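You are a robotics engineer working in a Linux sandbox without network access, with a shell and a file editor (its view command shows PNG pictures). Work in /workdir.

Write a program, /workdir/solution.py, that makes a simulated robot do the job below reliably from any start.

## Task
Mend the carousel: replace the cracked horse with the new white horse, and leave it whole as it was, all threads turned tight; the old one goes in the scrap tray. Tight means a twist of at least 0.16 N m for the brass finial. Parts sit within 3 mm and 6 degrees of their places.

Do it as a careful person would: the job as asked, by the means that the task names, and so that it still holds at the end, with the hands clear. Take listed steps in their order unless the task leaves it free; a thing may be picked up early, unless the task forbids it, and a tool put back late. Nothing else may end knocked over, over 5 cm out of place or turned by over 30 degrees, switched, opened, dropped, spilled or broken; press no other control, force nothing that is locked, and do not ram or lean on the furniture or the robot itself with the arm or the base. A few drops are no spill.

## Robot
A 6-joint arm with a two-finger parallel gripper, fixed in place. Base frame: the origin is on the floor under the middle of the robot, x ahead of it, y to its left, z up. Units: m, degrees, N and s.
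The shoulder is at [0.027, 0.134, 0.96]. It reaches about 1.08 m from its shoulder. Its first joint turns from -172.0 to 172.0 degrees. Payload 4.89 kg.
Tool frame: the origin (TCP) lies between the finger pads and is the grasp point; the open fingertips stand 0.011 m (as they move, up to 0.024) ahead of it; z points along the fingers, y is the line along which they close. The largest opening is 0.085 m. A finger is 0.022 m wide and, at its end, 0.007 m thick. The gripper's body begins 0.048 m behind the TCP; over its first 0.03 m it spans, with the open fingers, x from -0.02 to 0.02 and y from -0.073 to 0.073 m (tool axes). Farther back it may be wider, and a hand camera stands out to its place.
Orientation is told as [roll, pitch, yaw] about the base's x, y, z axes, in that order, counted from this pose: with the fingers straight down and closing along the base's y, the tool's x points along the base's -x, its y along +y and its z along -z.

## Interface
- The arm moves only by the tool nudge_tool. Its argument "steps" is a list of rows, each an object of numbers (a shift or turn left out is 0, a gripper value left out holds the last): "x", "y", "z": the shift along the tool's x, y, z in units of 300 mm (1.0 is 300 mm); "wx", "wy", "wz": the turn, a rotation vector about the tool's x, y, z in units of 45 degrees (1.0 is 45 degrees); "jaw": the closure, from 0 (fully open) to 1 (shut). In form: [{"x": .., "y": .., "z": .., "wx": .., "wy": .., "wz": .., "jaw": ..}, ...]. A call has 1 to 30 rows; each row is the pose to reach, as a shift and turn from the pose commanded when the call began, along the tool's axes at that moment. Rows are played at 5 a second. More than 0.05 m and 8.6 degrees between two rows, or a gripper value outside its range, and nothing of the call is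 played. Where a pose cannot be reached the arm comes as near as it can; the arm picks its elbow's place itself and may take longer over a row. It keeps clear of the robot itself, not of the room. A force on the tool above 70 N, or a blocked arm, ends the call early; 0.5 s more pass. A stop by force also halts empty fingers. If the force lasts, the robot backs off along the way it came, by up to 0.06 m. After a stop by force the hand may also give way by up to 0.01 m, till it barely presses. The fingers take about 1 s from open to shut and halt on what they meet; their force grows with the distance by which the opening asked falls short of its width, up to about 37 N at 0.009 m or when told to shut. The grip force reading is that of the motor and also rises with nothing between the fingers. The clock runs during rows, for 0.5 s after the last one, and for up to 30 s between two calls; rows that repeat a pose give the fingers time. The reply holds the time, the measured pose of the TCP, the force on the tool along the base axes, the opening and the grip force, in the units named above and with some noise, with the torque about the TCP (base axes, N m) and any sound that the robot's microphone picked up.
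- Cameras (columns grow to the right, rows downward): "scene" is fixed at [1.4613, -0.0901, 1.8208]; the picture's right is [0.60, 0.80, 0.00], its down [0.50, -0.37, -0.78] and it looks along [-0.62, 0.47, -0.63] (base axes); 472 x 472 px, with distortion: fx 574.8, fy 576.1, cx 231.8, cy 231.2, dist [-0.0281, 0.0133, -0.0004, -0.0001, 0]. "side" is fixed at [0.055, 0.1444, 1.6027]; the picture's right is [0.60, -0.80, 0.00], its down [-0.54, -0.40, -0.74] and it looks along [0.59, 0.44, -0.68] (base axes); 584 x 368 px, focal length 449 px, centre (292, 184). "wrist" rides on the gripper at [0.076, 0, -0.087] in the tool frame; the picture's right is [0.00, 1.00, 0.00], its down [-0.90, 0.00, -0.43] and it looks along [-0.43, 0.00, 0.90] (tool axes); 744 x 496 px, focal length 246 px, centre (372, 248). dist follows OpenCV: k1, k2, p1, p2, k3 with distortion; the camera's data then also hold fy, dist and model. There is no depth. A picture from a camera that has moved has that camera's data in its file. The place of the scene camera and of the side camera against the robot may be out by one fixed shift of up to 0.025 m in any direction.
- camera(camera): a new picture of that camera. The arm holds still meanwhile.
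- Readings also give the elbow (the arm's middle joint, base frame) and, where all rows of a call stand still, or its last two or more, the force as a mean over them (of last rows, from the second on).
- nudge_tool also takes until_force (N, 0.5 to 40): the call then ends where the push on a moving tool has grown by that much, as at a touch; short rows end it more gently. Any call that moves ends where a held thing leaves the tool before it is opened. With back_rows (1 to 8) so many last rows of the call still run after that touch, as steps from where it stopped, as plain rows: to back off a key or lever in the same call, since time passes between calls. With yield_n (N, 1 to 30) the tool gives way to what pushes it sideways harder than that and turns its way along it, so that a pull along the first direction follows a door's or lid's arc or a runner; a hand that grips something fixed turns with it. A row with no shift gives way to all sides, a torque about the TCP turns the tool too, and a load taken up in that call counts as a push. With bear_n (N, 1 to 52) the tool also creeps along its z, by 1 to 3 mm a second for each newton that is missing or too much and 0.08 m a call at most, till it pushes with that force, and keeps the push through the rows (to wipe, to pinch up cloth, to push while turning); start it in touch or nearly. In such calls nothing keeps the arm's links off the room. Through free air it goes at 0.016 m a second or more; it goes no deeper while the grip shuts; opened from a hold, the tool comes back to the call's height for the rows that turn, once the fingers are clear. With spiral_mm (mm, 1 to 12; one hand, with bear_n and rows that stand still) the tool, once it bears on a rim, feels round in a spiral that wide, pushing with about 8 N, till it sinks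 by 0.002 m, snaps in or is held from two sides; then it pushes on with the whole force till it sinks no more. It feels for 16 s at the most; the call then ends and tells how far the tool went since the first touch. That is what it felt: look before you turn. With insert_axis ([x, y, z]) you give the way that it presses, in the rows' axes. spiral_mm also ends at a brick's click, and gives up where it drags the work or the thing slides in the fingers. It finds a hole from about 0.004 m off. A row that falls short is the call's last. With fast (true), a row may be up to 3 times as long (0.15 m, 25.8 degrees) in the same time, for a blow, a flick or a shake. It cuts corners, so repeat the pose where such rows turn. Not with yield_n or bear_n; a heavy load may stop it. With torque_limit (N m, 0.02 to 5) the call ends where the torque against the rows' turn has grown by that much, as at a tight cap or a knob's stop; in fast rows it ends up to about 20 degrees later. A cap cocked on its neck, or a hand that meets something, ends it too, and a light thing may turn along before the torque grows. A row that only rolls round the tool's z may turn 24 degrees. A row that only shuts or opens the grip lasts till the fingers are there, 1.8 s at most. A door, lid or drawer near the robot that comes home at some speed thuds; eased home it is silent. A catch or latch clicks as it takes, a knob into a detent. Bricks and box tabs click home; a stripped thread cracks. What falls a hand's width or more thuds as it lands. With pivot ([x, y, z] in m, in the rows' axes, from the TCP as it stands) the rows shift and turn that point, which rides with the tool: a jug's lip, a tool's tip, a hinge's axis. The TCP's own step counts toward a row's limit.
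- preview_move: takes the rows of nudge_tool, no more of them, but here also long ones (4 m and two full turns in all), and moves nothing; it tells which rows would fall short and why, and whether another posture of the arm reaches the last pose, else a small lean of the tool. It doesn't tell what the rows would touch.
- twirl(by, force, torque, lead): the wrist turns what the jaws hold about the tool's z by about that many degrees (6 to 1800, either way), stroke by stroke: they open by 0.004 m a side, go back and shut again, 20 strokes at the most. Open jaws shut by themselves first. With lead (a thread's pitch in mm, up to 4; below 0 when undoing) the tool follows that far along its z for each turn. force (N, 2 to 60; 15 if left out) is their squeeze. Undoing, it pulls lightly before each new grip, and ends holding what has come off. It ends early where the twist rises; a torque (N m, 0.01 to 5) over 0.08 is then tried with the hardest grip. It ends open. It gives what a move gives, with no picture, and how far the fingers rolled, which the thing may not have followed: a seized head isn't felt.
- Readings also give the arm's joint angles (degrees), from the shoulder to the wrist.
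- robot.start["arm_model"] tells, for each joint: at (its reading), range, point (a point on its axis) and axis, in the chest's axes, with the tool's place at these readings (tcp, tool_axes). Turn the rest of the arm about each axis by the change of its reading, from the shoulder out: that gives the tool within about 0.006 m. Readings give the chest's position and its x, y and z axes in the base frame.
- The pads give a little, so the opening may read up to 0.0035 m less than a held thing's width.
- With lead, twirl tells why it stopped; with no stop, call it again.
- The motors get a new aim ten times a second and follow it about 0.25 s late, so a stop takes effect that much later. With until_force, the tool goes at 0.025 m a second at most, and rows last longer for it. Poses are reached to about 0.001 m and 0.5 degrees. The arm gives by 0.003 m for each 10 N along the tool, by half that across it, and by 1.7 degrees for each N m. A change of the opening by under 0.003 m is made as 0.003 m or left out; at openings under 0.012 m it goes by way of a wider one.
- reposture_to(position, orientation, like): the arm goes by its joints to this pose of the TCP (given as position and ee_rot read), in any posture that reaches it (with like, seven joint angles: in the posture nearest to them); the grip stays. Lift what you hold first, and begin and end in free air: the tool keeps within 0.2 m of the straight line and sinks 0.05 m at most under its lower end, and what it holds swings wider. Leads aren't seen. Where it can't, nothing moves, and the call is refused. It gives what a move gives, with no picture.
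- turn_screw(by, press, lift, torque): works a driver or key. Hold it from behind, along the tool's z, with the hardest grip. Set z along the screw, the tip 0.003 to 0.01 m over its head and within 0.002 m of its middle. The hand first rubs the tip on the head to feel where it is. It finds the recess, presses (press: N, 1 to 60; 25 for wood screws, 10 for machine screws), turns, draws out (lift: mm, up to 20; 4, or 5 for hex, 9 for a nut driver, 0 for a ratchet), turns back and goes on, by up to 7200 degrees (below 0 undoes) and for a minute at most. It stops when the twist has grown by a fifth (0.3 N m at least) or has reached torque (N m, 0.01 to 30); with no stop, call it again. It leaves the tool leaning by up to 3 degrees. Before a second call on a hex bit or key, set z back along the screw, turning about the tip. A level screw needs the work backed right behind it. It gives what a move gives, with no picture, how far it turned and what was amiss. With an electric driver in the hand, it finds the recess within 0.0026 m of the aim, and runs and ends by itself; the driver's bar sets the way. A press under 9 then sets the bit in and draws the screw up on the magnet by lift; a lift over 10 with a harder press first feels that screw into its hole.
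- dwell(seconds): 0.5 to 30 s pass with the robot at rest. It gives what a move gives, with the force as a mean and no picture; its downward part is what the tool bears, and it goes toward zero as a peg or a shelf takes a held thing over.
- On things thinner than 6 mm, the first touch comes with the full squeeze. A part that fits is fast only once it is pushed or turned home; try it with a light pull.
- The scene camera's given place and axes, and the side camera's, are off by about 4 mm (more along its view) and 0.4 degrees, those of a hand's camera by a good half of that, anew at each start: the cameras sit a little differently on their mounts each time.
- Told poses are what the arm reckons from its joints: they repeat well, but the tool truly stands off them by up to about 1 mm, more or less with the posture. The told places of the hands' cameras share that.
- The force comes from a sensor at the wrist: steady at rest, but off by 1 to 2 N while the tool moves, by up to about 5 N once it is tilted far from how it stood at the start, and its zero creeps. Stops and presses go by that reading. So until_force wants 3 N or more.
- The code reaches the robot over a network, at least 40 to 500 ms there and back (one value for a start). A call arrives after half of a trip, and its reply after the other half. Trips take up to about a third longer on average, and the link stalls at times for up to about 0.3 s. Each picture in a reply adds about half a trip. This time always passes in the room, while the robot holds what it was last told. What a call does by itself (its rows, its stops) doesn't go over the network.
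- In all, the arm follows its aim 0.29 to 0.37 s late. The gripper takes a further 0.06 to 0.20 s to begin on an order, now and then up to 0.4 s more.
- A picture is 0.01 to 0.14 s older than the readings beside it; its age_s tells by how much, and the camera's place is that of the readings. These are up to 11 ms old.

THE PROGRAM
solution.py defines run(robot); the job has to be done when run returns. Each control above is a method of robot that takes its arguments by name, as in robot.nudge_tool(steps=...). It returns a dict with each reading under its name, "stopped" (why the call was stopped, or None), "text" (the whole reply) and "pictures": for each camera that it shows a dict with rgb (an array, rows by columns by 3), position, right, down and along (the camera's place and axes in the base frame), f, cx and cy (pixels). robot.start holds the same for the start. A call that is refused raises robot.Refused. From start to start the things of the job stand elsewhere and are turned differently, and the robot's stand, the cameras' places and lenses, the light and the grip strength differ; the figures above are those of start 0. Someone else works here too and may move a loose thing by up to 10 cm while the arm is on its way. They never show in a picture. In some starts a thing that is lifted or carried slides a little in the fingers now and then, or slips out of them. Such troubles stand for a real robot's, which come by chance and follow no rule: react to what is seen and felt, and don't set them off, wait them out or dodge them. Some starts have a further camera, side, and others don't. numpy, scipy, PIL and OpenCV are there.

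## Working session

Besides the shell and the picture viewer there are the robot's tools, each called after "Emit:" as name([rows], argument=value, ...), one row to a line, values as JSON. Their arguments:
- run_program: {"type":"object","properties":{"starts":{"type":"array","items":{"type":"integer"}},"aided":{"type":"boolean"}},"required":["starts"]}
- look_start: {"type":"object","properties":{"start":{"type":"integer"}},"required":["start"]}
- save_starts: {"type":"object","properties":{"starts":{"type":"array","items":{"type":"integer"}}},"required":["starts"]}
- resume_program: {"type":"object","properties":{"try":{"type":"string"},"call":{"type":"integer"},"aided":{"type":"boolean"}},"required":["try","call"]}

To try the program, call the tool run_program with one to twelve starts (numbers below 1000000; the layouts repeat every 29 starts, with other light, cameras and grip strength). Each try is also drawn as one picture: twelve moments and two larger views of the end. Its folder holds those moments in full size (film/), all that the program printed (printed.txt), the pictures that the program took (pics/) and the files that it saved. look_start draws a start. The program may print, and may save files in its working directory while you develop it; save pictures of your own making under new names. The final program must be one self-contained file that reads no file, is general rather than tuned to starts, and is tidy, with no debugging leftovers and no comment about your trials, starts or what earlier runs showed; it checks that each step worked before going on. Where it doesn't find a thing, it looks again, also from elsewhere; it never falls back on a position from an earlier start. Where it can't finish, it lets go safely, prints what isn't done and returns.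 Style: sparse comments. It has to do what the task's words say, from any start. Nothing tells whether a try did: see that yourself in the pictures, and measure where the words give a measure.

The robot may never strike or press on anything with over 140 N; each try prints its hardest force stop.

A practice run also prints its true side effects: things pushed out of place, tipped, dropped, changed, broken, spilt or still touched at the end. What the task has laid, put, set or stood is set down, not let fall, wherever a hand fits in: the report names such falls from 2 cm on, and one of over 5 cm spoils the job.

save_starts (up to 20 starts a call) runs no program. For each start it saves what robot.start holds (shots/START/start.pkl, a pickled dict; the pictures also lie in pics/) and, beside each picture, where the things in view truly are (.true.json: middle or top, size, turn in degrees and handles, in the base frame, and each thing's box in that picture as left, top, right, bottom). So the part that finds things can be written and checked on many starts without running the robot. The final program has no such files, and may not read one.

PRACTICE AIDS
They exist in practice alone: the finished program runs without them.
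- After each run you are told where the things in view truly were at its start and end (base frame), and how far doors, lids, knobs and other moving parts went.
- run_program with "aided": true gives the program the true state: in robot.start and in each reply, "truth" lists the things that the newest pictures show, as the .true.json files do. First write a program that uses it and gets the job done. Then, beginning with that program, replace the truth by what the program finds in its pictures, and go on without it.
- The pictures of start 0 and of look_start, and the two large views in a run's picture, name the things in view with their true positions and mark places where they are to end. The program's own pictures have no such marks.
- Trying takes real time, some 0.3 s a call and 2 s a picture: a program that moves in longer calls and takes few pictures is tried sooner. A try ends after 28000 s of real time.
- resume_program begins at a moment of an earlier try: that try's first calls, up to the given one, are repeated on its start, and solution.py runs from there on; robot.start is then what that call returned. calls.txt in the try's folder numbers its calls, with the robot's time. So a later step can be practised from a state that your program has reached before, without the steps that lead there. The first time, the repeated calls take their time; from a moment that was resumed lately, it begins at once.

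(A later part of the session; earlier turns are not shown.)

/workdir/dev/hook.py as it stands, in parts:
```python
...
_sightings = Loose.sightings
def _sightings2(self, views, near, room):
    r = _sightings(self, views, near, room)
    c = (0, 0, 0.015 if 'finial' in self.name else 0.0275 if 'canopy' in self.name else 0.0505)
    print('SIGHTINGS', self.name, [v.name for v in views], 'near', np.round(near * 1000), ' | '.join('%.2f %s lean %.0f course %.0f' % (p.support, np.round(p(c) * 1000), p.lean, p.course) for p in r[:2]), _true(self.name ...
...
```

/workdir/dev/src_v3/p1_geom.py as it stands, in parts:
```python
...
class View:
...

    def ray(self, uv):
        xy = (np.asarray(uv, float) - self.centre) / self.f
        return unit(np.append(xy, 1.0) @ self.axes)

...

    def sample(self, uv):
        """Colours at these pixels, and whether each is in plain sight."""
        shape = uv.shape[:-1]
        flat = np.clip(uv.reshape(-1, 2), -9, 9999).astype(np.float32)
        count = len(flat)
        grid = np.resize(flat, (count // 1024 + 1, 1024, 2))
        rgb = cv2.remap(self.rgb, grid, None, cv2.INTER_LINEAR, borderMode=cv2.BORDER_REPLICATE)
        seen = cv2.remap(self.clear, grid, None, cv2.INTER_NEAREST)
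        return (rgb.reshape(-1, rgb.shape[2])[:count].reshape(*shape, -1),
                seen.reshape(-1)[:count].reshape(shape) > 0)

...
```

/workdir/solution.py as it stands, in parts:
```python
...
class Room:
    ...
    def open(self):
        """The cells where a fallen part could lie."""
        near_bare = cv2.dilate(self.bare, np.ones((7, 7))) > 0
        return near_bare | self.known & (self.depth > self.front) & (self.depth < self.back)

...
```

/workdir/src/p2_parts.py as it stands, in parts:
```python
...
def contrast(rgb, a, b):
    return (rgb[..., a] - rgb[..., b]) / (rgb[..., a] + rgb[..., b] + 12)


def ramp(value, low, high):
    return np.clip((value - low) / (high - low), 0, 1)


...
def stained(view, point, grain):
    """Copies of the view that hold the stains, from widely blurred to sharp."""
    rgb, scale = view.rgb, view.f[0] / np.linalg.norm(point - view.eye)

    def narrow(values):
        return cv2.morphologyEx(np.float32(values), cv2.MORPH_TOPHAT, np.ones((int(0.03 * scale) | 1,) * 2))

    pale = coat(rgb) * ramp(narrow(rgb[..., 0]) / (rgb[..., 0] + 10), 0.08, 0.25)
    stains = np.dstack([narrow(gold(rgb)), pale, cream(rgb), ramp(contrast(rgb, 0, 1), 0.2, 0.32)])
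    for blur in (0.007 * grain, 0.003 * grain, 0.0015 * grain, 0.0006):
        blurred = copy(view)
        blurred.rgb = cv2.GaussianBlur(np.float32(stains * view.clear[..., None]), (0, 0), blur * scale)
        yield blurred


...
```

```bash
cd /workdir && cat src/p6_steps.py; cat dev/hook.py dev/inject.py dev/build.sh dev/ev.sh
```

```text
# ---------------------------------------------------------------- the job

STROKE, TIGHT, ATTEMPTS = 236.0, 0.22, 5
STROKE_RISE = PITCH * STROKE / 360


class Job(Bench):
    def __init__(self, robot):
        super().__init__(robot)
        self.rise, self.threaded = 0.0, True
        self.pulled = self.scrapped = False
        self.sweep = self.canopy_yaw = None

    def survey(self):
        """Finds everything, and calibrates the hand camera on the canopy."""
        arm, canopy = self.arm, self.canopy
        chart = Chart((0, 0), 1.0, 0.006)
        maps = [np.abs(stripe_map(chart, View(picture), TABLE + CANOPY_SEAT)).astype(np.float32)
                for picture in arm.robot.start['pictures'].values()]
        for cell in chart.peaks(sum(cv2.dilate(m, np.ones((9, 9))) + 0.3 * m for m in maps), 0.2, 0.0):
            self.centre = at_height(chart.xy[cell], TABLE)
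            with suppress(Trouble):
                first = self.search(canopy)
                break
        else:
            raise Trouble('the carousel is not found')
        gains = CREAM / np.median(first.colours(canopy.pose(CREAM_STRIPES))[0], 0)
        first.rgb *= gains
        arm.balance *= gains
        facing, start = Room([first], canopy.pose.p).facing, canopy.pose
        views = [self.sight(canopy, lambda: hand(canopy.pose.p + 0.1 * EZ - 0.08 * heading(facing), facing, 25), 0.045)]
        high = min(facing + STROKE / 2, joints(finial_grip(canopy.pose.p, facing))[1] + ROLL_LIMIT - 8)
        self.sweep = high - STROKE, high
        for yaw in np.linspace(high, high - STROKE, 3):
            views.append(self.sight(canopy, lambda: self.over_finial(yaw)))
        if gap(start.p, canopy.pose.p) > 0.008:
            raise Trouble('the carousel has been moved')
        guess = upright(at_height(canopy.pose.p, TABLE + CANOPY_SEAT), canopy.pose.yaw)
        canopy.pose = fit(canopy_model, [first] + views, guess, (0.005, 0.005, 0.001, 0, 3), (6, 4, 3, 2, 2, 2),
                          np.r_[[0.003] * 3, np.radians([0.4] * 3)])
        self.centre = at_height(canopy.pose.p, TABLE)
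        self.room = Room(views[1:], self.centre)
        for part in (self.tray, self.block):
            if not any(part.spot(view, self.centre) for view in [first] + views):
                self.search(part)
        for point, radius in ((self.centre, 0.13), (self.tray.pose.p, 0.15), (self.block.pose.p, 0.1)):
            self.room.explain(point, radius)

    # ---- the finial

    def over_finial(self, yaw):
        return finial_grip(self.canopy.pose((0, 0, HUB_TOP + 0.03)), yaw)

    def grip_on_rod(self, yaw):
        """Grips the finial if it is seen on the rod, and tells whether it was."""
        view = self.sight(self.canopy, lambda: self.over_finial(yaw), 0.045)
        self.centre = at_height(self.canopy.pose.p, TABLE)
        self.tray.spot(view)
        self.block.spot(view)
        pose = upright(self.canopy.pose((0, 0, HUB_TOP + self.rise)))
        if not self.threaded and gold(view.colours(pose(FINIAL_MARKS[GOLD][:, :3]))[0]).mean() < 0.55:
            self.finial.fallen = True
            return False
        self.finial.pose, self.finial.fallen = pose, False
        self.grip(self.finial, finial_grip(pose.p, yaw))
        return True

    def regrip(self, yaw, opening):
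        """Opens, goes round to that yaw on the carousel's axis, and closes to the opening."""
        arm = self.arm
        arm.jaws(FINIAL_WIDTH + 0.009)
        arm.roll(to_state(arm.aim)[5] - yaw)
        self.finial.pose = upright(self.canopy.pose((0, 0, HUB_TOP + self.rise)))
        arm.settle(finial_grip(self.finial.pose.p, yaw))
        arm.jaws(opening)
        self.grasp = arm.tool.inv() @ self.finial.pose
        self.grasp.p[1] = 0
        self.check_grip()

    def pull_test(self):
        """Tells whether the thread holds the finial."""
        arm = self.arm
        rest = arm.feel()
        arm.play([np.array([0, 0, -0.002, 0, 0, 0])] * 2)
        pull = rest[2] - arm.feel()[2]
        self.check_grip()
        arm.play([np.array([0, 0, 0.002, 0, 0, 0])] * 2)
        return pull > 1.3

    def canopy_room(self):
        """The spot that is kept free for the canopy while that is still to come off."""
        due = self.canopy.pose.p[2] > TABLE + 0.05 and not self.pulled
        return [disc(self.parking(self.canopy)[0], CANOPY_RADIUS, 0)] if due else []

    def retrieve_finial(self):
        if self.finial.fallen:
            self.stand(self.finial, self.canopy_room())

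    def unscrew(self):
        for _ in range(16):
            self.arm.roll(-STROKE, -STROKE_RISE)
            self.rise = min(self.rise + STROKE_RISE, THREAD)
            if self.rise == THREAD and not self.pull_test():
                self.threaded = False
                return
            self.regrip(self.sweep[0], 0.0)
        raise Trouble('the finial does not come off')

    def remove_finial(self):
        arm, finial = self.arm, self.finial
        point, yaw = self.parking(finial, self.canopy_room())
        if not self.held:
            if not self.grip_on_rod(self.sweep[0]):
                return
            if self.threaded:
                self.unscrew()
            self.regrip(np.clip(yaw, *self.sweep), 0.0)
            arm.go(raised(arm.aim, 0.012), pace=0.004)
            self.look()
        self.lay(upright(point, finial.pose.yaw + yaw - to_state(arm.tool)[5]))
        finial.fallen = not finial.spot(self.look())

    def bring_finial(self):
        """Sets the finial on the tip of the rod."""
        arm, finial, canopy = self.arm, self.finial, self.canopy
        if not self.held or finial.fallen or abs(arm.width - FINIAL_WIDTH) > 0.0028 or finial.pose.lean > 8:
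            yaw = self.stand(finial)
            self.sight(finial, lambda: finial_grip(at_height(finial.pose.p, TABLE + 0.03), yaw), 0.045)
            self.grip(finial, finial_grip(finial.pose.p, yaw))
            arm.go(raised(arm.aim, 0.012), pace=0.006)
        yaw = np.clip(to_state(arm.tool)[5], *self.sweep)
        for _ in range(3):
            before = canopy.pose
            self.carry(finial_grip(at_height(canopy.pose.p, TABLE + ROD_TOP + 0.012), yaw))
            if not canopy.spot(self.look()):
                raise Trouble('the canopy is not seen')
            self.centre = at_height(canopy.pose.p, TABLE)
            if gap(before.p, canopy.pose.p) < 0.008:
                break
        turn = finial.pose.yaw
        self.seat(lambda: upright(canopy.pose((0, 0, ROD_TOP - CANOPY_SEAT - FINIAL_LEAD_IN)), turn),
                  FINIAL_LEAD_IN, canopy)

    def start_thread(self):
        for _ in range(3):
            self.regrip(self.sweep[1], 0.0)
            self.arm.roll(STROKE, step=12.0, bear_n=4.0)
            if self.pull_test():
                self.rise, self.threaded = THREAD - STROKE_RISE, True
                return
        self.arm.go(raised(self.arm.aim, 0.012), pace=0.004)
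        raise Trouble('the thread does not catch')

    def screw_on(self):
        arm = self.arm
        near_rod = self.threaded or gap(self.finial.pose.p, self.centre) < 0.03
        if self.held or not near_rod or not self.grip_on_rod(self.room.facing):
            self.bring_finial()
        if not self.threaded:
            self.start_thread()
        for _ in range(16):
            self.regrip(self.sweep[1], FINIAL_WIDTH - 0.0035)
            slow = self.rise < STROKE_RISE + 0.7 * PITCH
            stopped = arm.roll(STROKE, min(STROKE_RISE, self.rise), 9.0 if slow else 24.0, torque_limit=0.08)
            self.rise = max(self.rise - STROKE_RISE, 0.0)
            if stopped and slow:
                break
        self.rise = 0.0
        self.regrip(self.room.facing, 0.0)
        if not any('torque asked' in arm.twirl(by=180, torque=TIGHT, lead=1.0) for _ in range(3)):
            raise Trouble('the finial does not get tight')
        self.release()

    # ---- the canopy

    def take_canopy(self):
        canopy = self.canopy

        def grip():
            grips = [hub_grip(canopy.pose.p, outward(canopy.pose.p) + swing) for swing in (0, 30, -30, 60, -60)]
            obstacles = self.obstacles(canopy, 'rod')
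            return max(grips, key=lambda tool: min(ease(tool, obstacles, 0.045), 0.005))

        view = self.search(canopy)
        self.tray.spot(view)
        self.block.spot(view)
        self.sight(canopy, lambda: backed(grip(), 0.035), 0.045)
        on_column = canopy.pose.p[2] > TABLE + 0.05
        if on_column:
            self.centre, self.canopy_yaw = at_height(canopy.pose.p, TABLE), self.canopy_yaw or canopy.pose.yaw
        self.grip(canopy, grip())
        self.arm.go(raised(self.arm.aim, ROD_TOP - CANOPY_SEAT + 0.008 if on_column else 0.02), pace=0.01)

    def remove_canopy(self):
        canopy = self.canopy
        if not canopy.fallen:
            point, yaw = self.parking(canopy)
            if not self.held:
                self.take_canopy()
            self.look()
            self.lay(upright(point, canopy.pose.yaw + yaw - to_state(self.arm.tool)[5]))
            canopy.fallen = not canopy.spot(self.look())
        if canopy.fallen:
            self.stand(canopy)

    def canopy_sits(self):
        canopy = self.canopy
        canopy.fallen = not canopy.spot(self.look()) or not close(upright(canopy.pose.p), upright(
            self.base.pose(CANOPY_SEAT * EZ)), 0.003, 1)
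        return not canopy.fallen

    def close_canopy(self):
        arm, canopy = self.arm, self.canopy
        if canopy.fallen:
            if not self.held and self.canopy_sits():
                return
            self.stand(canopy)
            self.centre = at_height(self.base.pose.p, TABLE)
        if not self.held:
            self.take_canopy()
        self.look()
        turn = canopy.pose.yaw - to_state(arm.tool)[5] + outward(self.centre)
        turn += wrap(self.canopy_yaw - turn, 60)

        def place():
            return upright(self.base.pose(CANOPY_SEAT * EZ), turn)

        self.carry(self.tool_for(raised(place(), ROD_TOP - CANOPY_SEAT + 0.01)))
        self.look()
        self.seat(place, ROD_TOP - CANOPY_SEAT - CANOPY_BORE, self.base)
        self.release()
        if not self.canopy_sits():
            raise Trouble('the canopy does not sit on its column')

    # ---- the horses

    def place(self):
        return socket_pose(self.base.pose, self.socket)

    def find_cracked(self):
        base, facing = self.base, self.room.facing
        for swing in (0, 50, -50):
            self.travel(hand(at_height(self.centre - 0.07 * heading(facing + swing), 1.04), facing + swing, 20), 0.02)
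            view = self.look()
            if not base.spot(view, self.centre):
                view = self.search(base)
            self.centre = at_height(base.pose.p, TABLE)
            tans = [tanness(view, socket_pose(base.pose, k)) for k in range(4)]
            if max(tans) > 0.3:
                self.socket = int(np.argmax(tans))
                self.old.pose = self.place()
                return
        raise Trouble('no horse looks cracked')

    def in_socket(self, horse):
        """Looks at the socket from close by, and tells whether that horse stands in it."""
        view = self.sight(self.base, lambda: backed(pole_grip(self.place(), 0, 35), 0.035), 0.02)
        self.centre = at_height(self.base.pose.p, TABLE)
        found = horse.match(view, self.place(), 1.5)
        tan = tanness(view, self.place()) * (1 if horse is self.old else -1)
        if found and tan > 0.2 and horse_likeness(view, found) > 0.5 and close(found, self.place(), 0.003, 8):
            horse.pose = found
            return True
        return False

    def gate(self, towards):
        """A pose beside the socket by which a horse gets in or out without passing over the others."""
        steps = ((0.07, -0.01), (-0.07, -0.01), (0.045, -0.035), (-0.045, -0.035), (0, -0.05))
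        return min((self.place() @ upright((x, y, CARRY - TABLE - DECK)) for x, y in steps),
                   key=lambda pose: gap(pose.p, towards))

    def beds(self):
        old = self.old
        yaw = old.pose.course if old.pose.lean > 45 else to_state(self.arm.tool)[5]
        return rests(old, self.tray.pose(TRAY_FLOOR * EZ), old.lying(), yaw)

    def take_old(self):
        """Takes the cracked horse from its socket, or from wherever it has fallen."""
        arm, old = self.arm, self.old
        if gap(old.pose.p, self.place().p) < 0.03 and self.in_socket(old):
            self.grip(old, pole_grip(old.pose, 0, 35))
            self.pulled = True
            arm.go(raised(arm.aim, CARRY - old.pose.p[2]), pace=0.006)
            self.look()
            arm.go(self.tool_for(self.gate(self.tray.pose.p)), pace=0.03)
        elif self.pulled:
            self.scrapped = False
            self.locate(old)
            self.scrapped = self.in_tray(old.pose)
            self.pick_up(old, self.beds())
        else:
            raise Trouble('the cracked horse is not seen in its socket')

    def scrap_old(self):
        old, tray = self.old, self.tray
        if not self.held:
            self.take_old()
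        for _ in range(4):
            before, carried = tray.pose, self.arm.tool @ self.grasp
            self.carry(self.tool_for(old.resting(at_height(tray.pose.p, TABLE + TRAY_TOP + 0.013), carried.R)))
            if not tray.spot(self.look()):
                self.search(tray)
            elif gap(before.p, tray.pose.p) < 0.01:
                break
        self.lay(self.reachable(self.beds()))
        self.locate(old)
        self.scrapped = self.in_tray(old.pose)
        if not self.scrapped:
            raise Trouble('the cracked horse does not lie in the tray')

    def in_tray(self, horse):
        ends = self.tray.pose.inv()(horse([(0, 0, 0), (0, 0, POLE_TOP)]))
        return np.abs(ends[:, :2]).max() < TRAY_HALF and ends[:, 2].max() < TRAY_TOP

    def take_new(self):
        """Takes the new horse off its block. Tells whether it stood there."""
        arm, new, block = self.arm, self.new, self.block

        def aloof():
            away = outward(block.pose.p)
            return eased(hand(at_height(block.pose.p - 0.06 * heading(away), 1.02), away + 20, 15))

        view = self.sight(block, aloof, 0.02)
        stand = max((upright(BLOCK_SEAT * EZ, 90 * k) for k in range(4)),
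                    key=lambda pose: horse_likeness(view, block.pose @ pose))
        if horse_likeness(view, block.pose @ stand) < 0.5:
            return False
        obstacles = self.obstacles(new)

        def margin(choice):
            here, there = (pole_grip(pose, *choice) for pose in (block.pose @ stand, self.place()))
            return min(0.012, ease(here, obstacles, 0.02), spare(there), spare(raised(there, 0.03)))

        choice = max(((swing, tilt) for tilt in (25, 35, 10) for swing in (0, -15, 15, -30, 30, -45, 45)), key=margin)
        view = self.sight(block, lambda: backed(pole_grip(block.pose @ stand, *choice), 0.035), height=0.99)
        found = new.match(view, block.pose @ stand, 1.5)
        if not found:
            return False
        new.pose = found
        self.grip(new, pole_grip(new.pose, *choice))
        arm.go(raised(arm.aim, 0.02), pace=0.006)
        return True

    def stand_new(self):
        """Puts the new horse back on its block after a fall, or else where it can be gripped for that."""
        new, block = self.new, self.block
        if not self.held:
            new.pose = new.pose or block.pose
            self.locate(new)
        yaws = sorted(block.pose.yaw + 90 * np.arange(4), key=lambda yaw: abs(wrap(yaw + 90 - outward(block.pose.p))))
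        goals = [upright(block.pose(BLOCK_SEAT * EZ), yaw) for yaw in yaws]
        if not self.held:
            self.pick_up(new, goals)
        goal = self.reachable(goals)
        if goal.lean > 1:
            self.lay(goal)
            return
        stand = block.pose.inv() @ goal
        self.carry(self.tool_for(raised(goal, 0.03)))
        block.spot(self.look())
        self.seat(lambda: block.pose @ stand, PEG, block)
        self.release()

    def fit_new(self):
        arm, new, base = self.arm, self.new, self.base
        for _ in range(6):
            if self.held and self.fit_to_seat() or not self.held and self.take_new():
                break
            if not self.held and new.pose and gap(new.pose.p, self.place().p) < 0.03 and self.in_socket(new):
                return
            self.stand_new()
        else:
            raise Trouble('the new horse cannot be taken')
        base.spot(self.look())
        for _ in range(3):
            self.centre = at_height(base.pose.p, TABLE)
            self.carry(self.tool_for(self.gate(new.pose.p)))
            if not base.spot(self.look()):
                self.search(base)
            elif gap(self.centre, base.pose.p) < 0.008:
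                break
        arm.go(self.tool_for(raised(self.place(), CARRY - TABLE - DECK)), pace=0.02)
        base.spot(self.look())
        self.seat(self.place, PEG, base)
        self.release()
        if not self.in_socket(new):
            raise Trouble('the new horse does not sit in its socket')

    def fit_to_seat(self):
        """Tells whether the horse is held so that the hand stays outside the carousel."""
        return ease(self.tool_for(self.place()), self.obstacles('column', 'rod'), 0.02) > 0.003 \
            and self.grasp.inv().R[1, 2] > 0.1

    # ---- when a step has failed

    def recover(self):
        """Gets the hand into free air; it keeps what it holds, unless the thread holds that too."""
        arm = self.arm
        arm.feel(2.0)
        if self.held is self.finial and self.threaded:
            self.release()
        if not self.held:
            arm.jaws(max(arm.width, 0.02) + 0.004 * (arm.width < 0.04))
        with suppress(Trouble):
            arm.go(eased(raised(arm.aim, 0.02)), pace=0.01)
        if self.held:
            self.look()

    def finish(self):
        """Puts down what is still held, and takes the hand away."""
        part = self.held
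        with suppress(Trouble):
            if part:
                attitudes = part.lying() if isinstance(part, Horse) else part.standing() + part.lying()
                self.lay(self.reachable(self.parked(part, attitudes)))
        with suppress(Trouble):
            if self.centre is not None:
                self.travel(next(self.overviews()))


def run(robot):
    job = Job(robot)
    steps = [(job.survey, 'find the parts'), (job.remove_finial, 'take the finial off'),
             (job.retrieve_finial, 'stand the finial up'), (job.remove_canopy, 'take the canopy off'),
             (job.find_cracked, 'find the cracked horse'), (job.retrieve_finial, 'stand the finial up'),
             (job.scrap_old, 'lay the cracked horse in the tray'), (job.fit_new, 'fit the new horse'),
             (job.close_canopy, 'put the canopy back'), (job.screw_on, 'screw the finial tight')]
    failures = 0
    while steps and failures < ATTEMPTS:
        step, task = steps[0]
        try:
            step()
            steps, failures = steps[1:], 0
        except (Trouble, robot.Refused) as trouble:
            failures += 1
            print(f'Could not {task}: {trouble}.')
            with suppress(Trouble, robot.Refused):
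                job.recover()
            if isinstance(trouble, Lost) and step in (job.retrieve_finial, job.scrap_old) and not job.held:
                steps, failures = steps[1:], 0
    with suppress(robot.Refused):
        job.finish()
    undone = [task for step, task in steps if step not in (job.retrieve_finial, job.scrap_old)]
    undone[:0] = ['lay the cracked horse in the tray'] * (not job.scrapped)
    print('Not done: ' + '; '.join(undone) + '.' if undone else 'The carousel is mended.')


# ======== dev hook
import pickle as _pickle, sys as _sys, time as _time
def _ps(p): return '%s yaw %.1f lean %.1f sup %.2f' % (np.round(p.p * 1000, 1), p.yaw, p.lean, getattr(p, 'support', -1))
_n = [0]; _truth = [None]; _calls = [0]
def _who():
    f = _sys._getframe(2); out = []
    while f:
        if f.f_code.co_name not in ('run', '<module>', '<lambda>', '<listcomp>', '<genexpr>') and not f.f_code.co_name.startswith('_') and f.f_globals is globals(): out.append(f.f_code.co_name)
        f = f.f_back
    return '.'.join(n for n in out[::-1] if n not in ('follow', 'play', 'note'))
_note = Arm.note
def _note2(self, reply, aim=None):
    _note(self, reply, aim)
    r = reply
    if 'pictures' not in r or not r['pictures']:
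        extra = [l for l in r['text'].split('\n') if not any(l.startswith(k) for k in ('time', 'position', 'ee_rot', 'force', 'mean force', 'torque', 'width', 'grasp_force', 'joint', 'elbow', 'chest', 'stopped'))]
        print('  #%d %.1f %s %s %s F%s T%.2f w%.4f g%.0f q6 %.0f %s %s' % (_calls[0], r['time'], _who(), r['position'], r['ee_rot'], r.get('mean force', r['force']), r['torque'][2], r['width'], r['grasp_force'], r['joint angles'][-1], (r['stopped'] or '').split(';')[0].replace('the force on the tool changed by as much as was asked', 'TOUCH'), extra or ''))
    _calls[0] += 1
Arm.note = _note2
_look = Arm.look
def _look2(self):
    if not hasattr(self, '_cam'):
        self._cam = self.robot.camera
        def cam(**k):
            r = self._cam(**k); _calls[0] += 1; _truth[0] = r.get('truth'); return r
        self.robot.camera = cam
    v = _look(self); r = self.reply; v.name = 'v%02d' % _n[0]; _n[0] += 1
    pic = dict(self.picture)
    _pickle.dump(dict(pic=pic, truth=_truth[0], p=self.tool.p, R=self.tool.R, width=self.width, mount=self.mount.copy(), balance=self.balance.copy(), who=_who()), open(v.name + '.pkl', 'wb'))
    print('LOOK', v.name, '#%d' % (_calls[0] - 1), r['time'], _who(), r['position'], r['ee_rot'])
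    return v
Arm.look = _look2
_KEY = {'canopy': 'striped canopy', 'carousel': 'carousel base', 'finial': 'brass finial', 'block': 'wooden block', 'tray': 'scrap tray', 'cracked horse': 'cracked horse', 'new horse': 'white horse'}
def _true(name, p):
    c = [t for t in _truth[0] or [] if t['name'] == _KEY[name]]
    if not c or p is None: return ''
    t = min(c, key=lambda t: gap(t.get('centre', t.get('top')), p.p))
    return ' TRUE %s yaw %s tilt %s z %s' % (t.get('centre', t.get('top')), t.get('yaw'), t.get('tilt'), t.get('foot_top_z'))
_spot = Part.spot
def _spot2(self, view, *a, **k):
    ok = _spot(self, view, *a, **k)
    print('SPOT', self.name, getattr(view, 'name', ''), _ps(self.pose) if ok else 'NOT FOUND', _true(self.name, self.pose)); return ok
Part.spot = _spot2
_inh = Loose.in_hand
def _inh2(self, view, guess):
    p = _inh(self, view, guess)
    print('HAND', self.name, _ps(p) if p else None, 'moved', np.round((p.p - guess.p) * 1000, 1) if p else None, _true(self.name, p or guess)); return p
Loose.in_hand = _inh2
_match = Part.match
def _match2(self, view, guess, *a, **k):
    p = _match(self, view, guess, *a, **k)
    if 'horse' in self.name and p: print('MATCH', self.name, _ps(p), 'guess', _ps(guess), _true(self.name, guess))
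    return p
Part.match = _match2
_survey = Job.survey
def _survey2(self):
    _survey(self)
    print('MOUNT', np.round(self.arm.mount[:3] * 1000, 2), np.round(np.degrees(self.arm.mount[3:]), 2), _ps(self.canopy.pose), 'facing', round(self.room.facing, 1), 'front', round(self.room.front, 3), 'back', round(self.room.back, 3))
Job.survey = _survey2
_job = [None]; _init = Job.__init__
def _init2(self, robot):
    _init(self, robot); _job[0] = self
Job.__init__ = _init2
_sightings = Loose.sightings
def _sightings2(self, views, near, room):
    r = _sightings(self, views, near, room)
    c = (0, 0, 0.015 if 'finial' in self.name else 0.0275 if 'canopy' in self.name else 0.0505)
    print('SIGHTINGS', self.name, [v.name for v in views], 'near', np.round(near * 1000), ' | '.join('%.2f %s lean %.0f course %.0f' % (p.support, np.round(p(c) * 1000), p.lean, p.course) for p in r[:2]), _true(self.name, Pose(r[0](c)) if r else Pose(near))); return r
Loose.sightings = _sightings2
_lay = Bench.lay
def _lay2(self, goal):
    print('LAY', self.held.name, _ps(goal), 'course %.0f' % goal.course); _lay(self, goal)
Bench.lay = _lay2
_run = run
def run(robot):
    t0 = _time.process_time()
    try:
        _run(robot)
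    finally:
        print('CPU %.0f' % (_time.process_time() - t0)); print('-' * 900)


# ======== dev: injected drops
import random as _random
_plan = {}      # part name -> list of row counts (None = no drop), one entry per lift
_left = [None, None]
_play = Arm.play
_rng = _random.Random()
def _play2(self, moves, opening=None, **options):
    job = _job[0]; who = _who()
    part = job.held if job else None
    free = part is not None and not (part is job.finial and job.threaded) and not any(k in who for k in ('roll', 'pull_test', 'jaws', 'regrip', 'release', 'grip.', 'touch', 'settle'))
    if part is None: _left[:] = None, None
    if free and _left[1] is not part:
        plan = _plan.get(part.name) or [None]
        _left[:] = plan.pop(0), part
    if free and _left[0] is not None:
        if _left[0] >= len(moves) - 1: _left[0] -= len(moves) - 1
        else:
            k = _left[0]; _left[0] = None
            scale = np.repeat([0.3, 45.0], 3)
            rows = [dict(zip(('x', 'y', 'z', 'wx', 'wy', 'wz'), (m / scale).tolist())) for m in moves[:k + 3]]
            for r in rows[k:]: r['jaw'] = 1 - (self.width + 0.005) / FULL_OPENING
            r = self.robot.nudge_tool(steps=rows); _calls[0] += 1
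            print('INJECT', part.name, 'row', k, 'of', len(moves), who, r['position'], r['text'].count('thud'))
            r = self.robot.nudge_tool(steps=[{'jaw': 1.0}])
            r['stopped'] = 'injected: the held thing left the tool'
            self.note(r); return True
    return _play(self, moves, opening, **options)
Arm.play = _play2
#!/bin/bash
# usage: build.sh [extra dev files...]; no args = final program
cd /workdir; cat src/p*.py "$@" > solution.py; python3 -m py_compile solution.py && wc -l solution.py
#!/bin/bash
# significant events of runs with this tag
for d in $(ls -d runs/$1_start${2:-*} | sort -t t -k3 -n); do echo "== $d $(tail -3 $d/printed.txt | head -2 | tr '\n' ' ' | cut -c1-100)"
grep -n -E "^Could not|^INJECT|^Traceback|Error|passed its limit|blocked" $d/printed.txt | grep -v "^[0-9]*:  #.*injected" | cut -c1-${W:-170} | head -${N:-12}
grep -n -m1 "hardest press" $d/printed.txt | cut -c1-220; done
```

```bash
cd /workdir && python3 - <<'E'
import re
s=open('dev/hook.py').read()
s=s.replace("def _sightings2(self, views, near, room):\n    r = _sightings(self, views, near, room)","def _sightings2(self, views, near, room, floor):\n    r = _sightings(self, views, near, room, floor)")
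open('dev/hook.py','w').write(s)
s=open('src/p2_parts.py').read()
s=s.replace("ramp(contrast(rgb, 0, 1), 0.2, 0.32)])","ramp(contrast(rgb, 0, 1), 0.16, 0.28)])")
open('src/p2_parts.py','w').write(s)
E
dev/build.sh && (python3 -m pyflakes solution.py || true); awk 'length>120{print FILENAME": "FNR}' solution.py; cat dev/bench.py; cat dev/find.py; ls runs | tail -12
```

```text
1879 solution.py
from dev.data import *
class FakeRobot:
    start=dict(width=0.085,position=[0.4167,0.2269,1.2577],ee_rot=[0,0,0],stopped=None)
def bench(run):
    j=Job(FakeRobot()); L=open(f'/workdir/runs/{run}/printed.txt').read().split('\n')
    def pose(l):
        m=re.search(r'\[([^\]]*)\] yaw (\S+)',l); return upright(np.array([float(x) for x in m.group(1).split()])/1000,float(m.group(2)))
    j.canopy.pose=pose([l for l in L if l.startswith('MOUNT')][0]); j.centre=at_height(j.canopy.pose.p,TABLE)
    for part in (j.tray,j.block,j.base):
        c=[l for l in L if l.startswith('SPOT '+part.name) and 'NOT' not in l]
        if c: part.pose=pose(c[0])
    j.room=Room([V(run,'v%02d'%k) for k in range(2,5)],j.centre)
    for point, radius in ((j.centre, 0.13), (j.tray.pose.p, 0.15), (j.block.pose.p, 0.1)): j.room.explain(point, radius)
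    return j
from dev.bench import *
import time
MID={'finial':0.015,'canopy':0.0275}
def test(j,part,vs,near,true):
    P={p.name:p for p in (j.finial,j.canopy,j.old,j.new)}[part]; t=np.array(true['centre'])
    if part!='canopy':
      for v in vs:
        v.hide(np.vstack([disc(j.centre,0.06,0.145),disc(j.centre,0.06,0.041)]))
        if part=='finial': v.hide(np.vstack([disc(j.centre,0.077,0.133),disc(j.centre,0.077,0.15),disc(j.centre,0.02,0.2)]))
    t0=time.time(); res=P.sightings(vs,near,j.room,j.floor); c=MID.get(part,0.0505)*EZ
    far=[p for p in res if gap(p(c),t)>0.03 or abs(p.lean-true['tilt'])>30]
    print(part,vs[0].name,len(vs),'true tilt',true['tilt'],'%.1fs'%(time.time()-t0),' | '.join('%.2f d%s lean %.0f'%(p.support,np.round((p(c)-t)*1000).astype(int),p.lean) for p in res[:2]),'WRONG',' '.join('%.2f d%s lean %.0f'%(p.support,np.round((p(c)-t)*1000).astype(int),p.lean) for p in far[:1]),flush=True)
    return res
if __name__=='__main__':
  for part in sys.argv[2:]:
    if sys.argv[1]=='018':
      for s in samples('018',part):
        print(s['run'],end=' '); ns=s['near']+([s['over']] if len(s['near'])<2 else [])
        test(bench(s['run']),part,[V(s['run'],n) for n in ns],at_height(s['true']['centre'],TABLE+0.01)+[0.01,0.01,0],s['true'])
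    else:
      for d in sorted(glob.glob(f'/workdir/runs/{sys.argv[1]}*')):
        run=os.path.basename(d); j=None
        for l in open(d+'/printed.txt'):
          m=re.match(r'SIGHTINGS '+part+r' (\[.*?\]) near \[(.*?)\].*TRUE (\[.*?\]) yaw \S+ tilt (\d+)',l)
          if m and len(eval(m.group(1)))>1:
            j=j or bench(run); print(run,end=' ')
            test(j,part,[V(run,n) for n in eval(m.group(1))],np.array([float(x) for x in m.group(2).split()])/1000,dict(centre=eval(m.group(3)),tilt=int(m.group(4))))
018_start5
018_start6
018_start7
018_start9
019_start13
019_start19
019_start2
019_start21
019_start22
019_start24
019_start4
019_start9
python3.13: No module named pyflakes
```

```bash
cd /workdir && cat dev/data.py dev/lib.py; cat > dev/lint.py <<'E'
import ast, sys, builtins, re
src=open('solution.py').read(); tree=ast.parse(src)
top=set(dir(builtins))
for n in tree.body:
    if isinstance(n,(ast.FunctionDef,ast.ClassDef)): top.add(n.name)
    elif isinstance(n,(ast.Import,ast.ImportFrom)):
        for a in n.names: top.add((a.asname or a.name).split('.')[0])
    else:
        for m in ast.walk(n):
            if isinstance(m,ast.Name) and isinstance(m.ctx,ast.Store): top.add(m.id)
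def check(fn, outer):
    stores={m.id for m in ast.walk(fn) if isinstance(m,ast.Name) and isinstance(m.ctx,ast.Store)}
    stores|={m.arg for m in ast.walk(fn) if isinstance(m,ast.arg)}
    stores|={m.name for m in ast.walk(fn) if isinstance(m,(ast.FunctionDef,ast.ExceptHandler)) and m is not fn and m.name}
    loads={m.id for m in ast.walk(fn) if isinstance(m,ast.Name) and isinstance(m.ctx,ast.Load)}
    for l in loads-stores-outer: print('undefined',fn.name,l)
    for s in stores-loads-{'_','self'}: print('unused local',fn.name,s)
for n in tree.body:
    if isinstance(n,ast.FunctionDef): check(n,top)
    if isinstance(n,ast.ClassDef):
        for f in n.body:
            if isinstance(f,ast.FunctionDef): check(f,top)
names=top-set(dir(builtins))
names|={f.name for n in tree.body if isinstance(n,ast.ClassDef) for f in n.body if isinstance(f,ast.FunctionDef)}
attrs_st={m.attr for m in ast.walk(tree) if isinstance(m,ast.Attribute) and isinstance(m.ctx,ast.Store)}
attrs_ld={m.attr for m in ast.walk(tree) if isinstance(m,ast.Attribute) and isinstance(m.ctx,ast.Load)}
for n in sorted(names):
    if not n.startswith('__') and len(re.findall(r'\b%s\b'%n,src))<2: print('unused',n)
print('attrs stored never loaded',attrs_st-attrs_ld)
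for i,l in enumerate(src.split('\n')):
    if len(l)>120: print('long',i+1)
E
python3 dev/lint.py
```

```text
from dev.lib import *
import re, ast
KEY = {'canopy': 'striped canopy', 'finial': 'brass finial', 'cracked horse': 'cracked horse', 'new horse': 'white horse'}
def samples(tag, part):
    out=[]
    for d in sorted(glob.glob(f'/workdir/runs/{tag}_*'),key=lambda s:int(s.split('start')[1])):
        run=os.path.basename(d); L=open(d+'/printed.txt').read().split('\n'); cur=None; lastv=None
        for l in L:
            if l.startswith('LOOK'): lastv=l.split()[1]
            if l.startswith('RESULT '+part):
                m=re.match(r'RESULT .* last \[(.*?)\] centre \[(.*?)\] tray \[(.*?)\] (.*)',l)
                la,c,t=[np.array([float(x) for x in m.group(k).split()]) for k in (1,2,3)]
                cur=dict(run=run,last=la,centre=c,tray=t,true=ast.literal_eval(m.group(4)),over=lastv,near=[]); out.append(cur)
            if l.startswith('DATA '+part): cur['near'].append(l.split()[-1])
    return [s for s in out if s['near']]
def V(run,n): return view(run,n,ld(run,n)['mount'])
def crop(v,p,r,size=200,img=None):
    c=v.project(np.array(p)); d=(np.array(p)-v.eye)@v.axes[2]; h=246*r/d; s=size/2/h
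    M=np.array([[s,0,-(c[0]-h)*s],[0,s,-(c[1]-h)*s]])
    im=cv2.warpAffine(np.ascontiguousarray((v.raw if img is None else img)[...,::-1]),M,(size,size),flags=cv2.INTER_CUBIC)[::-1,::-1].copy()
    return im
if __name__=='__main__':
    part=sys.argv[2]; r=float(sys.argv[3]); ims=[]
    for s in samples(sys.argv[1],part):
        for n in ([s['over']]+s['near']+[None]*3)[:4]:
            im=crop(V(s['run'],n),s['true']['centre'],r,160) if n else np.zeros((160,160,3),np.uint8)
            cv2.putText(im,'%s %s t%d'%(s['run'][9:],n,s['true']['tilt']),(2,12),0,0.4,(0,255,255),1); ims.append(im)
    cv2.imwrite('dev/m1.png',mont(ims,8))
import pickle, glob, json, sys, os
_src = ''.join(open(f).read() for f in sorted(glob.glob('/workdir/src/p*.py')))
exec(compile(_src, 'solution', 'exec'))
from dev.mont import mont
def ld(run, n): return pickle.load(open(f'/workdir/runs/{run}/{n}.pkl', 'rb'))
def view(run, n, mount=None):
    d = ld(run, n); v = View(d['pic'], d['width'], mount, d.get('balance', 1.0)); v.raw = d['pic']['rgb']; v.name = n; v.d = d; return v
def draw(v, model, pose, s=3, size=None, reach=2, flip=True):
    rows = model(pose.inv()(v.eye)); P, tgt, nrm, ok, vis = find_edges(v, rows, pose, reach)
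    uv = v.project(P); miss = np.abs(((tgt - uv) * nrm).sum(1))
    c = (uv.min(0) + uv.max(0)) / 2; h = size / 2 if size else (uv.max(0) - uv.min(0)).max() / 2 + 10
    if not size: s = 240 / h
    M = np.array([[s, 0, -(c[0] - h) * s], [0, s, -(c[1] - h) * s]])
    im = cv2.warpAffine(np.ascontiguousarray(v.raw[..., ::-1]), M, (int(2 * h * s),) * 2, flags=cv2.INTER_CUBIC)
    for p, o, m, vi in zip(uv, ok, miss, vis):
        q = M @ np.r_[p, 1]; cv2.circle(im, (int(q[0] * 8), int(q[1] * 8)), 12, (0, 255, 0) if o and m < 0.9 else (0, 0, 255) if vi else (255, 255, 0), -1, cv2.LINE_AA, 3)
    if flip: im = np.ascontiguousarray(im[::-1, ::-1])
    cv2.putText(im, v.name, (4, 18), 0, 0.6, (0, 255, 255), 2); return im
def ps(p): return '%s yaw %.2f lean %.2f sup %.2f' % (np.round(p.p * 1000, 2), p.yaw, p.lean, getattr(p, 'support', -1))
def views(run, mount=None):
    out = []
    for f in sorted(glob.glob(f'/workdir/runs/{run}/v*.pkl')):
        n = os.path.basename(f)[:-4]; d = ld(run, n); v = view(run, n, d['mount'] if mount is None else mount); out.append(v)
    return out
def tru(v, name):
    return [t for t in v.d['truth'] or [] if t['name'] == name]
unused on_level
unused run
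attrs stored never loaded set()
```

```bash
cd /workdir && python3 - <<'E'
s=open('src/p1_geom.py').read()
a=s.index("    def ray(self, uv):"); b=s.index("    def sample(self, uv):")
print(s[a:b]); import re
print([ (f, open('src/'+f).read().count('.ray(')) for f in ('p1_geom.py','p2_parts.py','p4_room.py','p5_job.py','p6_steps.py')])
s=s[:a]+s[b:]
open('src/p1_geom.py','w').write(s)
E
dev/build.sh; python3 dev/lint.py; dev/build.sh dev/hook.py
```

```text
    def ray(self, uv):
        xy = (np.asarray(uv, float) - self.centre) / self.f
        return unit(np.append(xy, 1.0) @ self.axes)

    def on_level(self, uv, z):
        ray = self.ray(uv)
        return self.eye + ray * (z - self.eye[2]) / ray[2]


[('p1_geom.py', 1), ('p2_parts.py', 0), ('p4_room.py', 0), ('p5_job.py', 0), ('p6_steps.py', 0)]
1871 solution.py
unused run
attrs stored never loaded set()
1953 solution.py
```

Emit:
run_program(starts=[21,4,9,13,22,6,0,8,11,2], aided=true)

```text
start 21: the program ran to its end; ended at 450 s after 235 calls; force stops 0; side effects: none; picture: runs/020_start21/film.png
truly, at the start (base frame, m): carousel base middle [0.514, 0.625, 0.899], turned 42.0 degrees; white horse middle [0.742, 0.531, 0.855], turned -29.0 degrees; white horse middle [0.55, 0.66, 0.891], turned 132.0 degrees; white horse middle [0.479, 0.662, 0.891], turned -138.0 degrees; white horse middle [0.477, 0.591, 0.891], turned -48.0 degrees; striped canopy middle [0.514, 0.625, 0.961], turned 42.0 degrees; brass finial middle [0.514, 0.625, 1.004], turned 42.0 degrees; cracked horse middle [0.548, 0.589, 0.891], turned 42.0 degrees; scrap tray top [0.305, 0.565, 0.804], turned 0.0 degrees
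truly, at the end (base frame, m): carousel base middle [0.514, 0.626, 0.899], turned 42.0 degrees; white horse middle [0.548, 0.59, 0.891], turned 42.0 degrees; white horse middle [0.55, 0.66, 0.891], turned 132.0 degrees; white horse middle [0.48, 0.662, 0.891], turned -138.0 degrees; white horse middle [0.478, 0.591, 0.891], turned -48.0 degrees; striped canopy middle [0.514, 0.625, 0.961], turned 42.0 degrees; brass finial middle [0.514, 0.626, 1.004], turned -127.0 degrees; cracked horse middle [0.3, 0.556, 0.811], turned -36.0 degrees; scrap tray top [0.305, 0.565, 0.804], turned 0.0 degrees; scrap tray middle [0.305, 0.565, 0.817], turned 0.0 degrees
truly, parts that move: top wrapping sideboard drawer slides from 0 (shut) to 308 (open) mm: 0 at the start, 0 to 0 on the way, 0 at the end; middle wrapping sideboard drawer slides from 0 (shut) to 308 (open) mm: 0 at the start, 0 to 0 on the way, 0 at the end
.5142, 0.6253, 1.0153] [0.1, 0.0, -31.9] F[0.0, 0.4, 0.0] T-0.02 w0.0248 g9 q6 76  
  #225 421.1 screw_on.regrip.jaws [0.5143, 0.6253, 1.0152] [0.1, 0.0, -31.9] F[0.07, 0.43, -0.01] T0.01 w0.0344 g0 q6 76  
  #226 424.0 screw_on.regrip.roll [0.5143, 0.6254, 1.0151] [0.0, -0.1, -155.8] F[0.3, 0.9, 0.3] T0.00 w0.0344 g0 q6 -160  
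  #227 425.1 screw_on.regrip.jaws [0.5143, 0.6255, 1.015] [0.0, -0.1, -155.8] F[0.24, 1.15, 0.44] T0.00 w0.0245 g8 q6 -160  
  #228 426.9 screw_on.roll [0.5144, 0.6254, 1.015] [0.0, -0.1, 170.1] F[0.4, 1.2, 0.4] T-0.10 w0.0245 g8 q6 -126 stopped in row 6: the torque grew by the amount asked 
  #229 428.0 screw_on.regrip.jaws [0.5144, 0.6254, 1.015] [0.0, -0.1, 170.4] F[0.53, 1.19, 0.36] T-0.01 w0.0344 g0 q6 -126  
  #230 429.7 screw_on.regrip.roll [0.5143, 0.6253, 1.0149] [-0.1, -0.2, 90.0] F[-0.5, 0.5, 0.7] T-0.01 w0.0344 g0 q6 -46  
  #231 431.3 screw_on.regrip.jaws [0.5141, 0.6253, 1.0149] [0.0, -0.2, 90.0] F[-0.91, 0.47, 0.79] T-0.01 w0.0251 g31 q6 -46  
  #232 444.2 screw_on.twirl [0.5141, 0.6253, 1.0148] [0.0, -0.2, 68.3] F[-0.5, 0.64, 0.42] T0.01 w0.0381 g0 q6 -24 the twist at the wrist rose to the torque asked for ['fingers rolled: 8.0', 'strokes: 2']
  #233 445.5 screw_on.release.jaws [0.5141, 0.6253, 1.0148] [0.0, -0.2, 68.3] F[-0.5, 0.65, 0.41] T0.00 w0.0539 g0 q6 -24  
  #234 447.0 screw_on.release.go [0.5142, 0.6256, 1.0448] [0.0, -0.2, 68.3] F[-0.1, 0.7, 0.0] T-0.01 w0.0539 g0 q6 -24  
  #235 449.7 finish.travel.go [0.444, 0.5282, 1.1699] [-0.1, -0.2, 74.1] F[-0.31, 0.35, 0.14] T-0.01 w0.0539 g0 q6 -32  
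The carousel is mended.
CPU 11
------------------------------------------------------------------------------------------------------------------------------------------------------------------------------------------------------------------------------------------------------------------------------------------------------------------------------------------------------------------------------------------------------------------------------------------------------------------------------------------------------------------------------------------------------------------------------------------------------------------------------------------------------------------------------------------------------------------------------------------------------------------------------------------------------------------------------------------------------------------------------------------------------------------------------------

start 4: the program ran to its end; ended at 541 s after 270 calls; force stops 0; side effects: none; picture: runs/020_start4/film.png
truly, at the start (base frame, m): carousel base middle [0.56, 0.641, 0.899], turned -15.0 degrees; white horse middle [0.738, 0.576, 0.855], turned -24.0 degrees; white horse middle [0.609, 0.629, 0.891], turned 75.0 degrees; white horse middle [0.512, 0.653, 0.891], turned -105.0 degrees; striped canopy middle [0.56, 0.641, 0.961], turned -15.0 degrees; brass finial middle [0.56, 0.641, 1.004], turned -15.0 degrees; cracked horse middle [0.549, 0.592, 0.891], turned -15.0 degrees; scrap tray top [0.355, 0.615, 0.804], turned 0.0 degrees
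truly, at the end (base frame, m): carousel base middle [0.56, 0.64, 0.899], turned -15.0 degrees; white horse middle [0.549, 0.591, 0.891], turned -15.0 degrees; white horse middle [0.609, 0.629, 0.891], turned 75.0 degrees; white horse middle [0.512, 0.652, 0.891], turned -105.0 degrees; striped canopy middle [0.561, 0.64, 0.961], turned -15.0 degrees; brass finial middle [0.56, 0.64, 1.004], turned 170.0 degrees; cracked horse middle [0.347, 0.619, 0.811], turned -113.0 degrees; scrap tray top [0.355, 0.615, 0.804], turned 0.0 degrees; scrap tray middle [0.355, 0.615, 0.817], turned 0.0 degrees; wooden block middle [0.738, 0.576, 0.808], turned -24.0 degrees
truly, parts that move: top wrapping sideboard drawer slides from 0 (shut) to 308 (open) mm: 0 at the start, 0 to 0 on the way, 0 at the end; middle wrapping sideboard drawer slides from 0 (shut) to 308 (open) mm: 0 at the start, 0 to 0 on the way, 0 at the end
 1.015] [0.0, 0.1, -33.1] F[-2.7, 2.2, 0.4] T0.01 w0.0252 g20 q6 76  
  #260 509.5 screw_on.regrip.jaws [0.5609, 0.6397, 1.0151] [-0.1, 0.1, -33.7] F[-1.23, 0.81, 0.01] T-0.01 w0.0343 g0 q6 76  
  #261 512.6 screw_on.regrip.roll [0.5607, 0.6399, 1.0147] [-0.1, -0.1, -157.4] F[-0.9, 0.0, -0.3] T-0.01 w0.0343 g0 q6 -160  
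  #262 514.1 screw_on.regrip.jaws [0.5606, 0.6406, 1.0149] [0.1, 0.1, -157.5] F[-1.67, 1.17, 0.04] T-0.01 w0.0252 g17 q6 -160  
  #263 516.0 screw_on.roll [0.5606, 0.6405, 1.0148] [0.1, 0.0, 164.8] F[-1.4, 0.1, -0.2] T-0.11 w0.0245 g16 q6 -122 stopped in row 6: the torque grew by the amount asked 
  #264 517.5 screw_on.regrip.jaws [0.5606, 0.6405, 1.0148] [0.1, 0.0, 165.3] F[-0.86, 0.15, 0.07] T0.01 w0.0340 g0 q6 -123  
  #265 519.4 screw_on.regrip.roll [0.5607, 0.6405, 1.0149] [0.0, 0.1, 90.1] F[-0.5, -0.2, -0.3] T0.00 w0.0340 g0 q6 -48  
  #266 520.9 screw_on.regrip.jaws [0.5604, 0.6405, 1.0149] [0.0, 0.1, 90.1] F[-1.41, -0.02, 0.04] T-0.01 w0.0252 g38 q6 -48  
  #267 534.9 screw_on.twirl [0.5604, 0.6405, 1.0149] [0.0, 0.1, 65.7] F[-0.63, 0.25, -0.01] T-0.01 w0.0388 g0 q6 -23 the twist at the wrist rose to the torque asked for ['fingers rolled: 14.0', 'strokes: 2']
  #268 536.4 screw_on.release.jaws [0.5604, 0.6405, 1.0149] [0.0, 0.1, 65.7] F[-0.57, 0.27, 0.01] T0.00 w0.0547 g0 q6 -23  
  #269 537.9 screw_on.release.go [0.5603, 0.6403, 1.0448] [0.0, 0.1, 65.7] F[-0.2, -0.2, -0.7] T0.01 w0.0547 g0 q6 -23  
  #270 540.8 finish.travel.go [0.4869, 0.5454, 1.1701] [0.1, -0.1, 72.2] F[-0.61, 0.12, -0.13] T0.00 w0.0547 g0 q6 -31  
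The carousel is mended.
CPU 12
------------------------------------------------------------------------------------------------------------------------------------------------------------------------------------------------------------------------------------------------------------------------------------------------------------------------------------------------------------------------------------------------------------------------------------------------------------------------------------------------------------------------------------------------------------------------------------------------------------------------------------------------------------------------------------------------------------------------------------------------------------------------------------------------------------------------------------------------------------------------------------------------------------------------------------

start 9: the program ran to its end; ended at 477 s after 241 calls; force stops 0; side effects: none; picture: runs/020_start9/film.png
truly, at the start (base frame, m): carousel base middle [0.522, 0.709, 0.899], turned 23.0 degrees; white horse middle [0.74, 0.655, 0.855], turned -22.0 degrees; white horse middle [0.568, 0.73, 0.891], turned 113.0 degrees; white horse middle [0.476, 0.689, 0.891], turned -67.0 degrees; striped canopy middle [0.522, 0.709, 0.961], turned 23.0 degrees; brass finial middle [0.522, 0.709, 1.004], turned 23.0 degrees; cracked horse middle [0.542, 0.664, 0.891], turned 23.0 degrees; scrap tray top [0.305, 0.715, 0.804], turned 0.0 degrees
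truly, at the end (base frame, m): carousel base middle [0.522, 0.71, 0.899], turned 23.0 degrees; white horse middle [0.542, 0.665, 0.891], turned 22.0 degrees; white horse middle [0.567, 0.73, 0.891], turned 113.0 degrees; white horse middle [0.476, 0.69, 0.891], turned -67.0 degrees; striped canopy middle [0.521, 0.71, 0.961], turned 23.0 degrees; brass finial middle [0.522, 0.71, 1.004], turned -152.0 degrees; cracked horse middle [0.299, 0.722, 0.811], turned -136.0 degrees; scrap tray top [0.305, 0.715, 0.804], turned 0.0 degrees; scrap tray middle [0.305, 0.715, 0.817], turned 0.0 degrees
truly, parts that move: top wrapping sideboard drawer slides from 0 (shut) to 308 (open) mm: 0 at the start, 0 to 0 on the way, 0 at the end; middle wrapping sideboard drawer slides from 0 (shut) to 308 (open) mm: 0 at the start, 0 to 0 on the way, 0 at the end
, 1.0148] [-0.1, -0.1, -152.3] F[0.99, -0.47, 0.52] T0.04 w0.0253 g16 q6 -160  
  #231 449.9 screw_on.roll [0.5225, 0.7092, 1.0147] [-0.1, -0.1, 168.9] F[0.4, -0.1, 1.0] T0.04 w0.0249 g16 q6 -121 stopped in row 7: the torque grew by the amount asked 
  #232 451.1 screw_on.regrip.jaws [0.5225, 0.7092, 1.0147] [-0.1, -0.1, 170.0] F[0.17, -0.06, 0.52] T0.03 w0.0340 g0 q6 -122  
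  #233 452.9 screw_on.regrip.roll [0.5225, 0.7091, 1.0145] [-0.2, -0.1, 89.6] F[0.6, 0.2, 0.4] T0.03 w0.0340 g0 q6 -42  
  #234 454.1 screw_on.regrip.settle.go [0.5226, 0.7091, 1.0145] [-0.2, -0.1, 89.6] F[0.6, 0.1, 0.4] T0.03 w0.0340 g0 q6 -42  
  #235 455.2 screw_on.regrip.settle.go [0.5228, 0.7099, 1.0155] [-0.2, -0.1, 89.6] F[-0.3, -0.3, 0.0] T0.02 w0.0340 g0 q6 -42  
  #236 456.4 screw_on.regrip.settle.go [0.5221, 0.7097, 1.0152] [0.3, -0.2, 89.6] F[0.3, 0.3, 0.6] T0.03 w0.0340 g0 q6 -42  
  #237 458.0 screw_on.regrip.jaws [0.5228, 0.7094, 1.0154] [0.2, -0.3, 89.6] F[2.05, 0.42, 0.79] T0.02 w0.0253 g35 q6 -42  
  #238 471.0 screw_on.twirl [0.523, 0.7097, 1.0154] [0.2, 0.0, 73.7] F[-0.03, -0.38, 0.49] T0.02 w0.0380 g0 q6 -26 the twist at the wrist rose to the torque asked for ['fingers rolled: 0.0', 'strokes: 2']
  #239 472.4 screw_on.release.jaws [0.523, 0.7097, 1.0154] [0.2, 0.0, 73.7] F[0.0, -0.34, 0.51] T0.02 w0.0536 g0 q6 -26  
  #240 474.0 screw_on.release.go [0.523, 0.7097, 1.0457] [0.2, 0.0, 73.7] F[-0.1, 0.5, 0.4] T0.02 w0.0540 g0 q6 -26  
  #241 476.8 finish.travel.go [0.4574, 0.6085, 1.1696] [-0.2, -0.1, 77.2] F[0.27, -0.18, 0.47] T0.02 w0.0540 g0 q6 -31  
The carousel is mended.
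CPU 12
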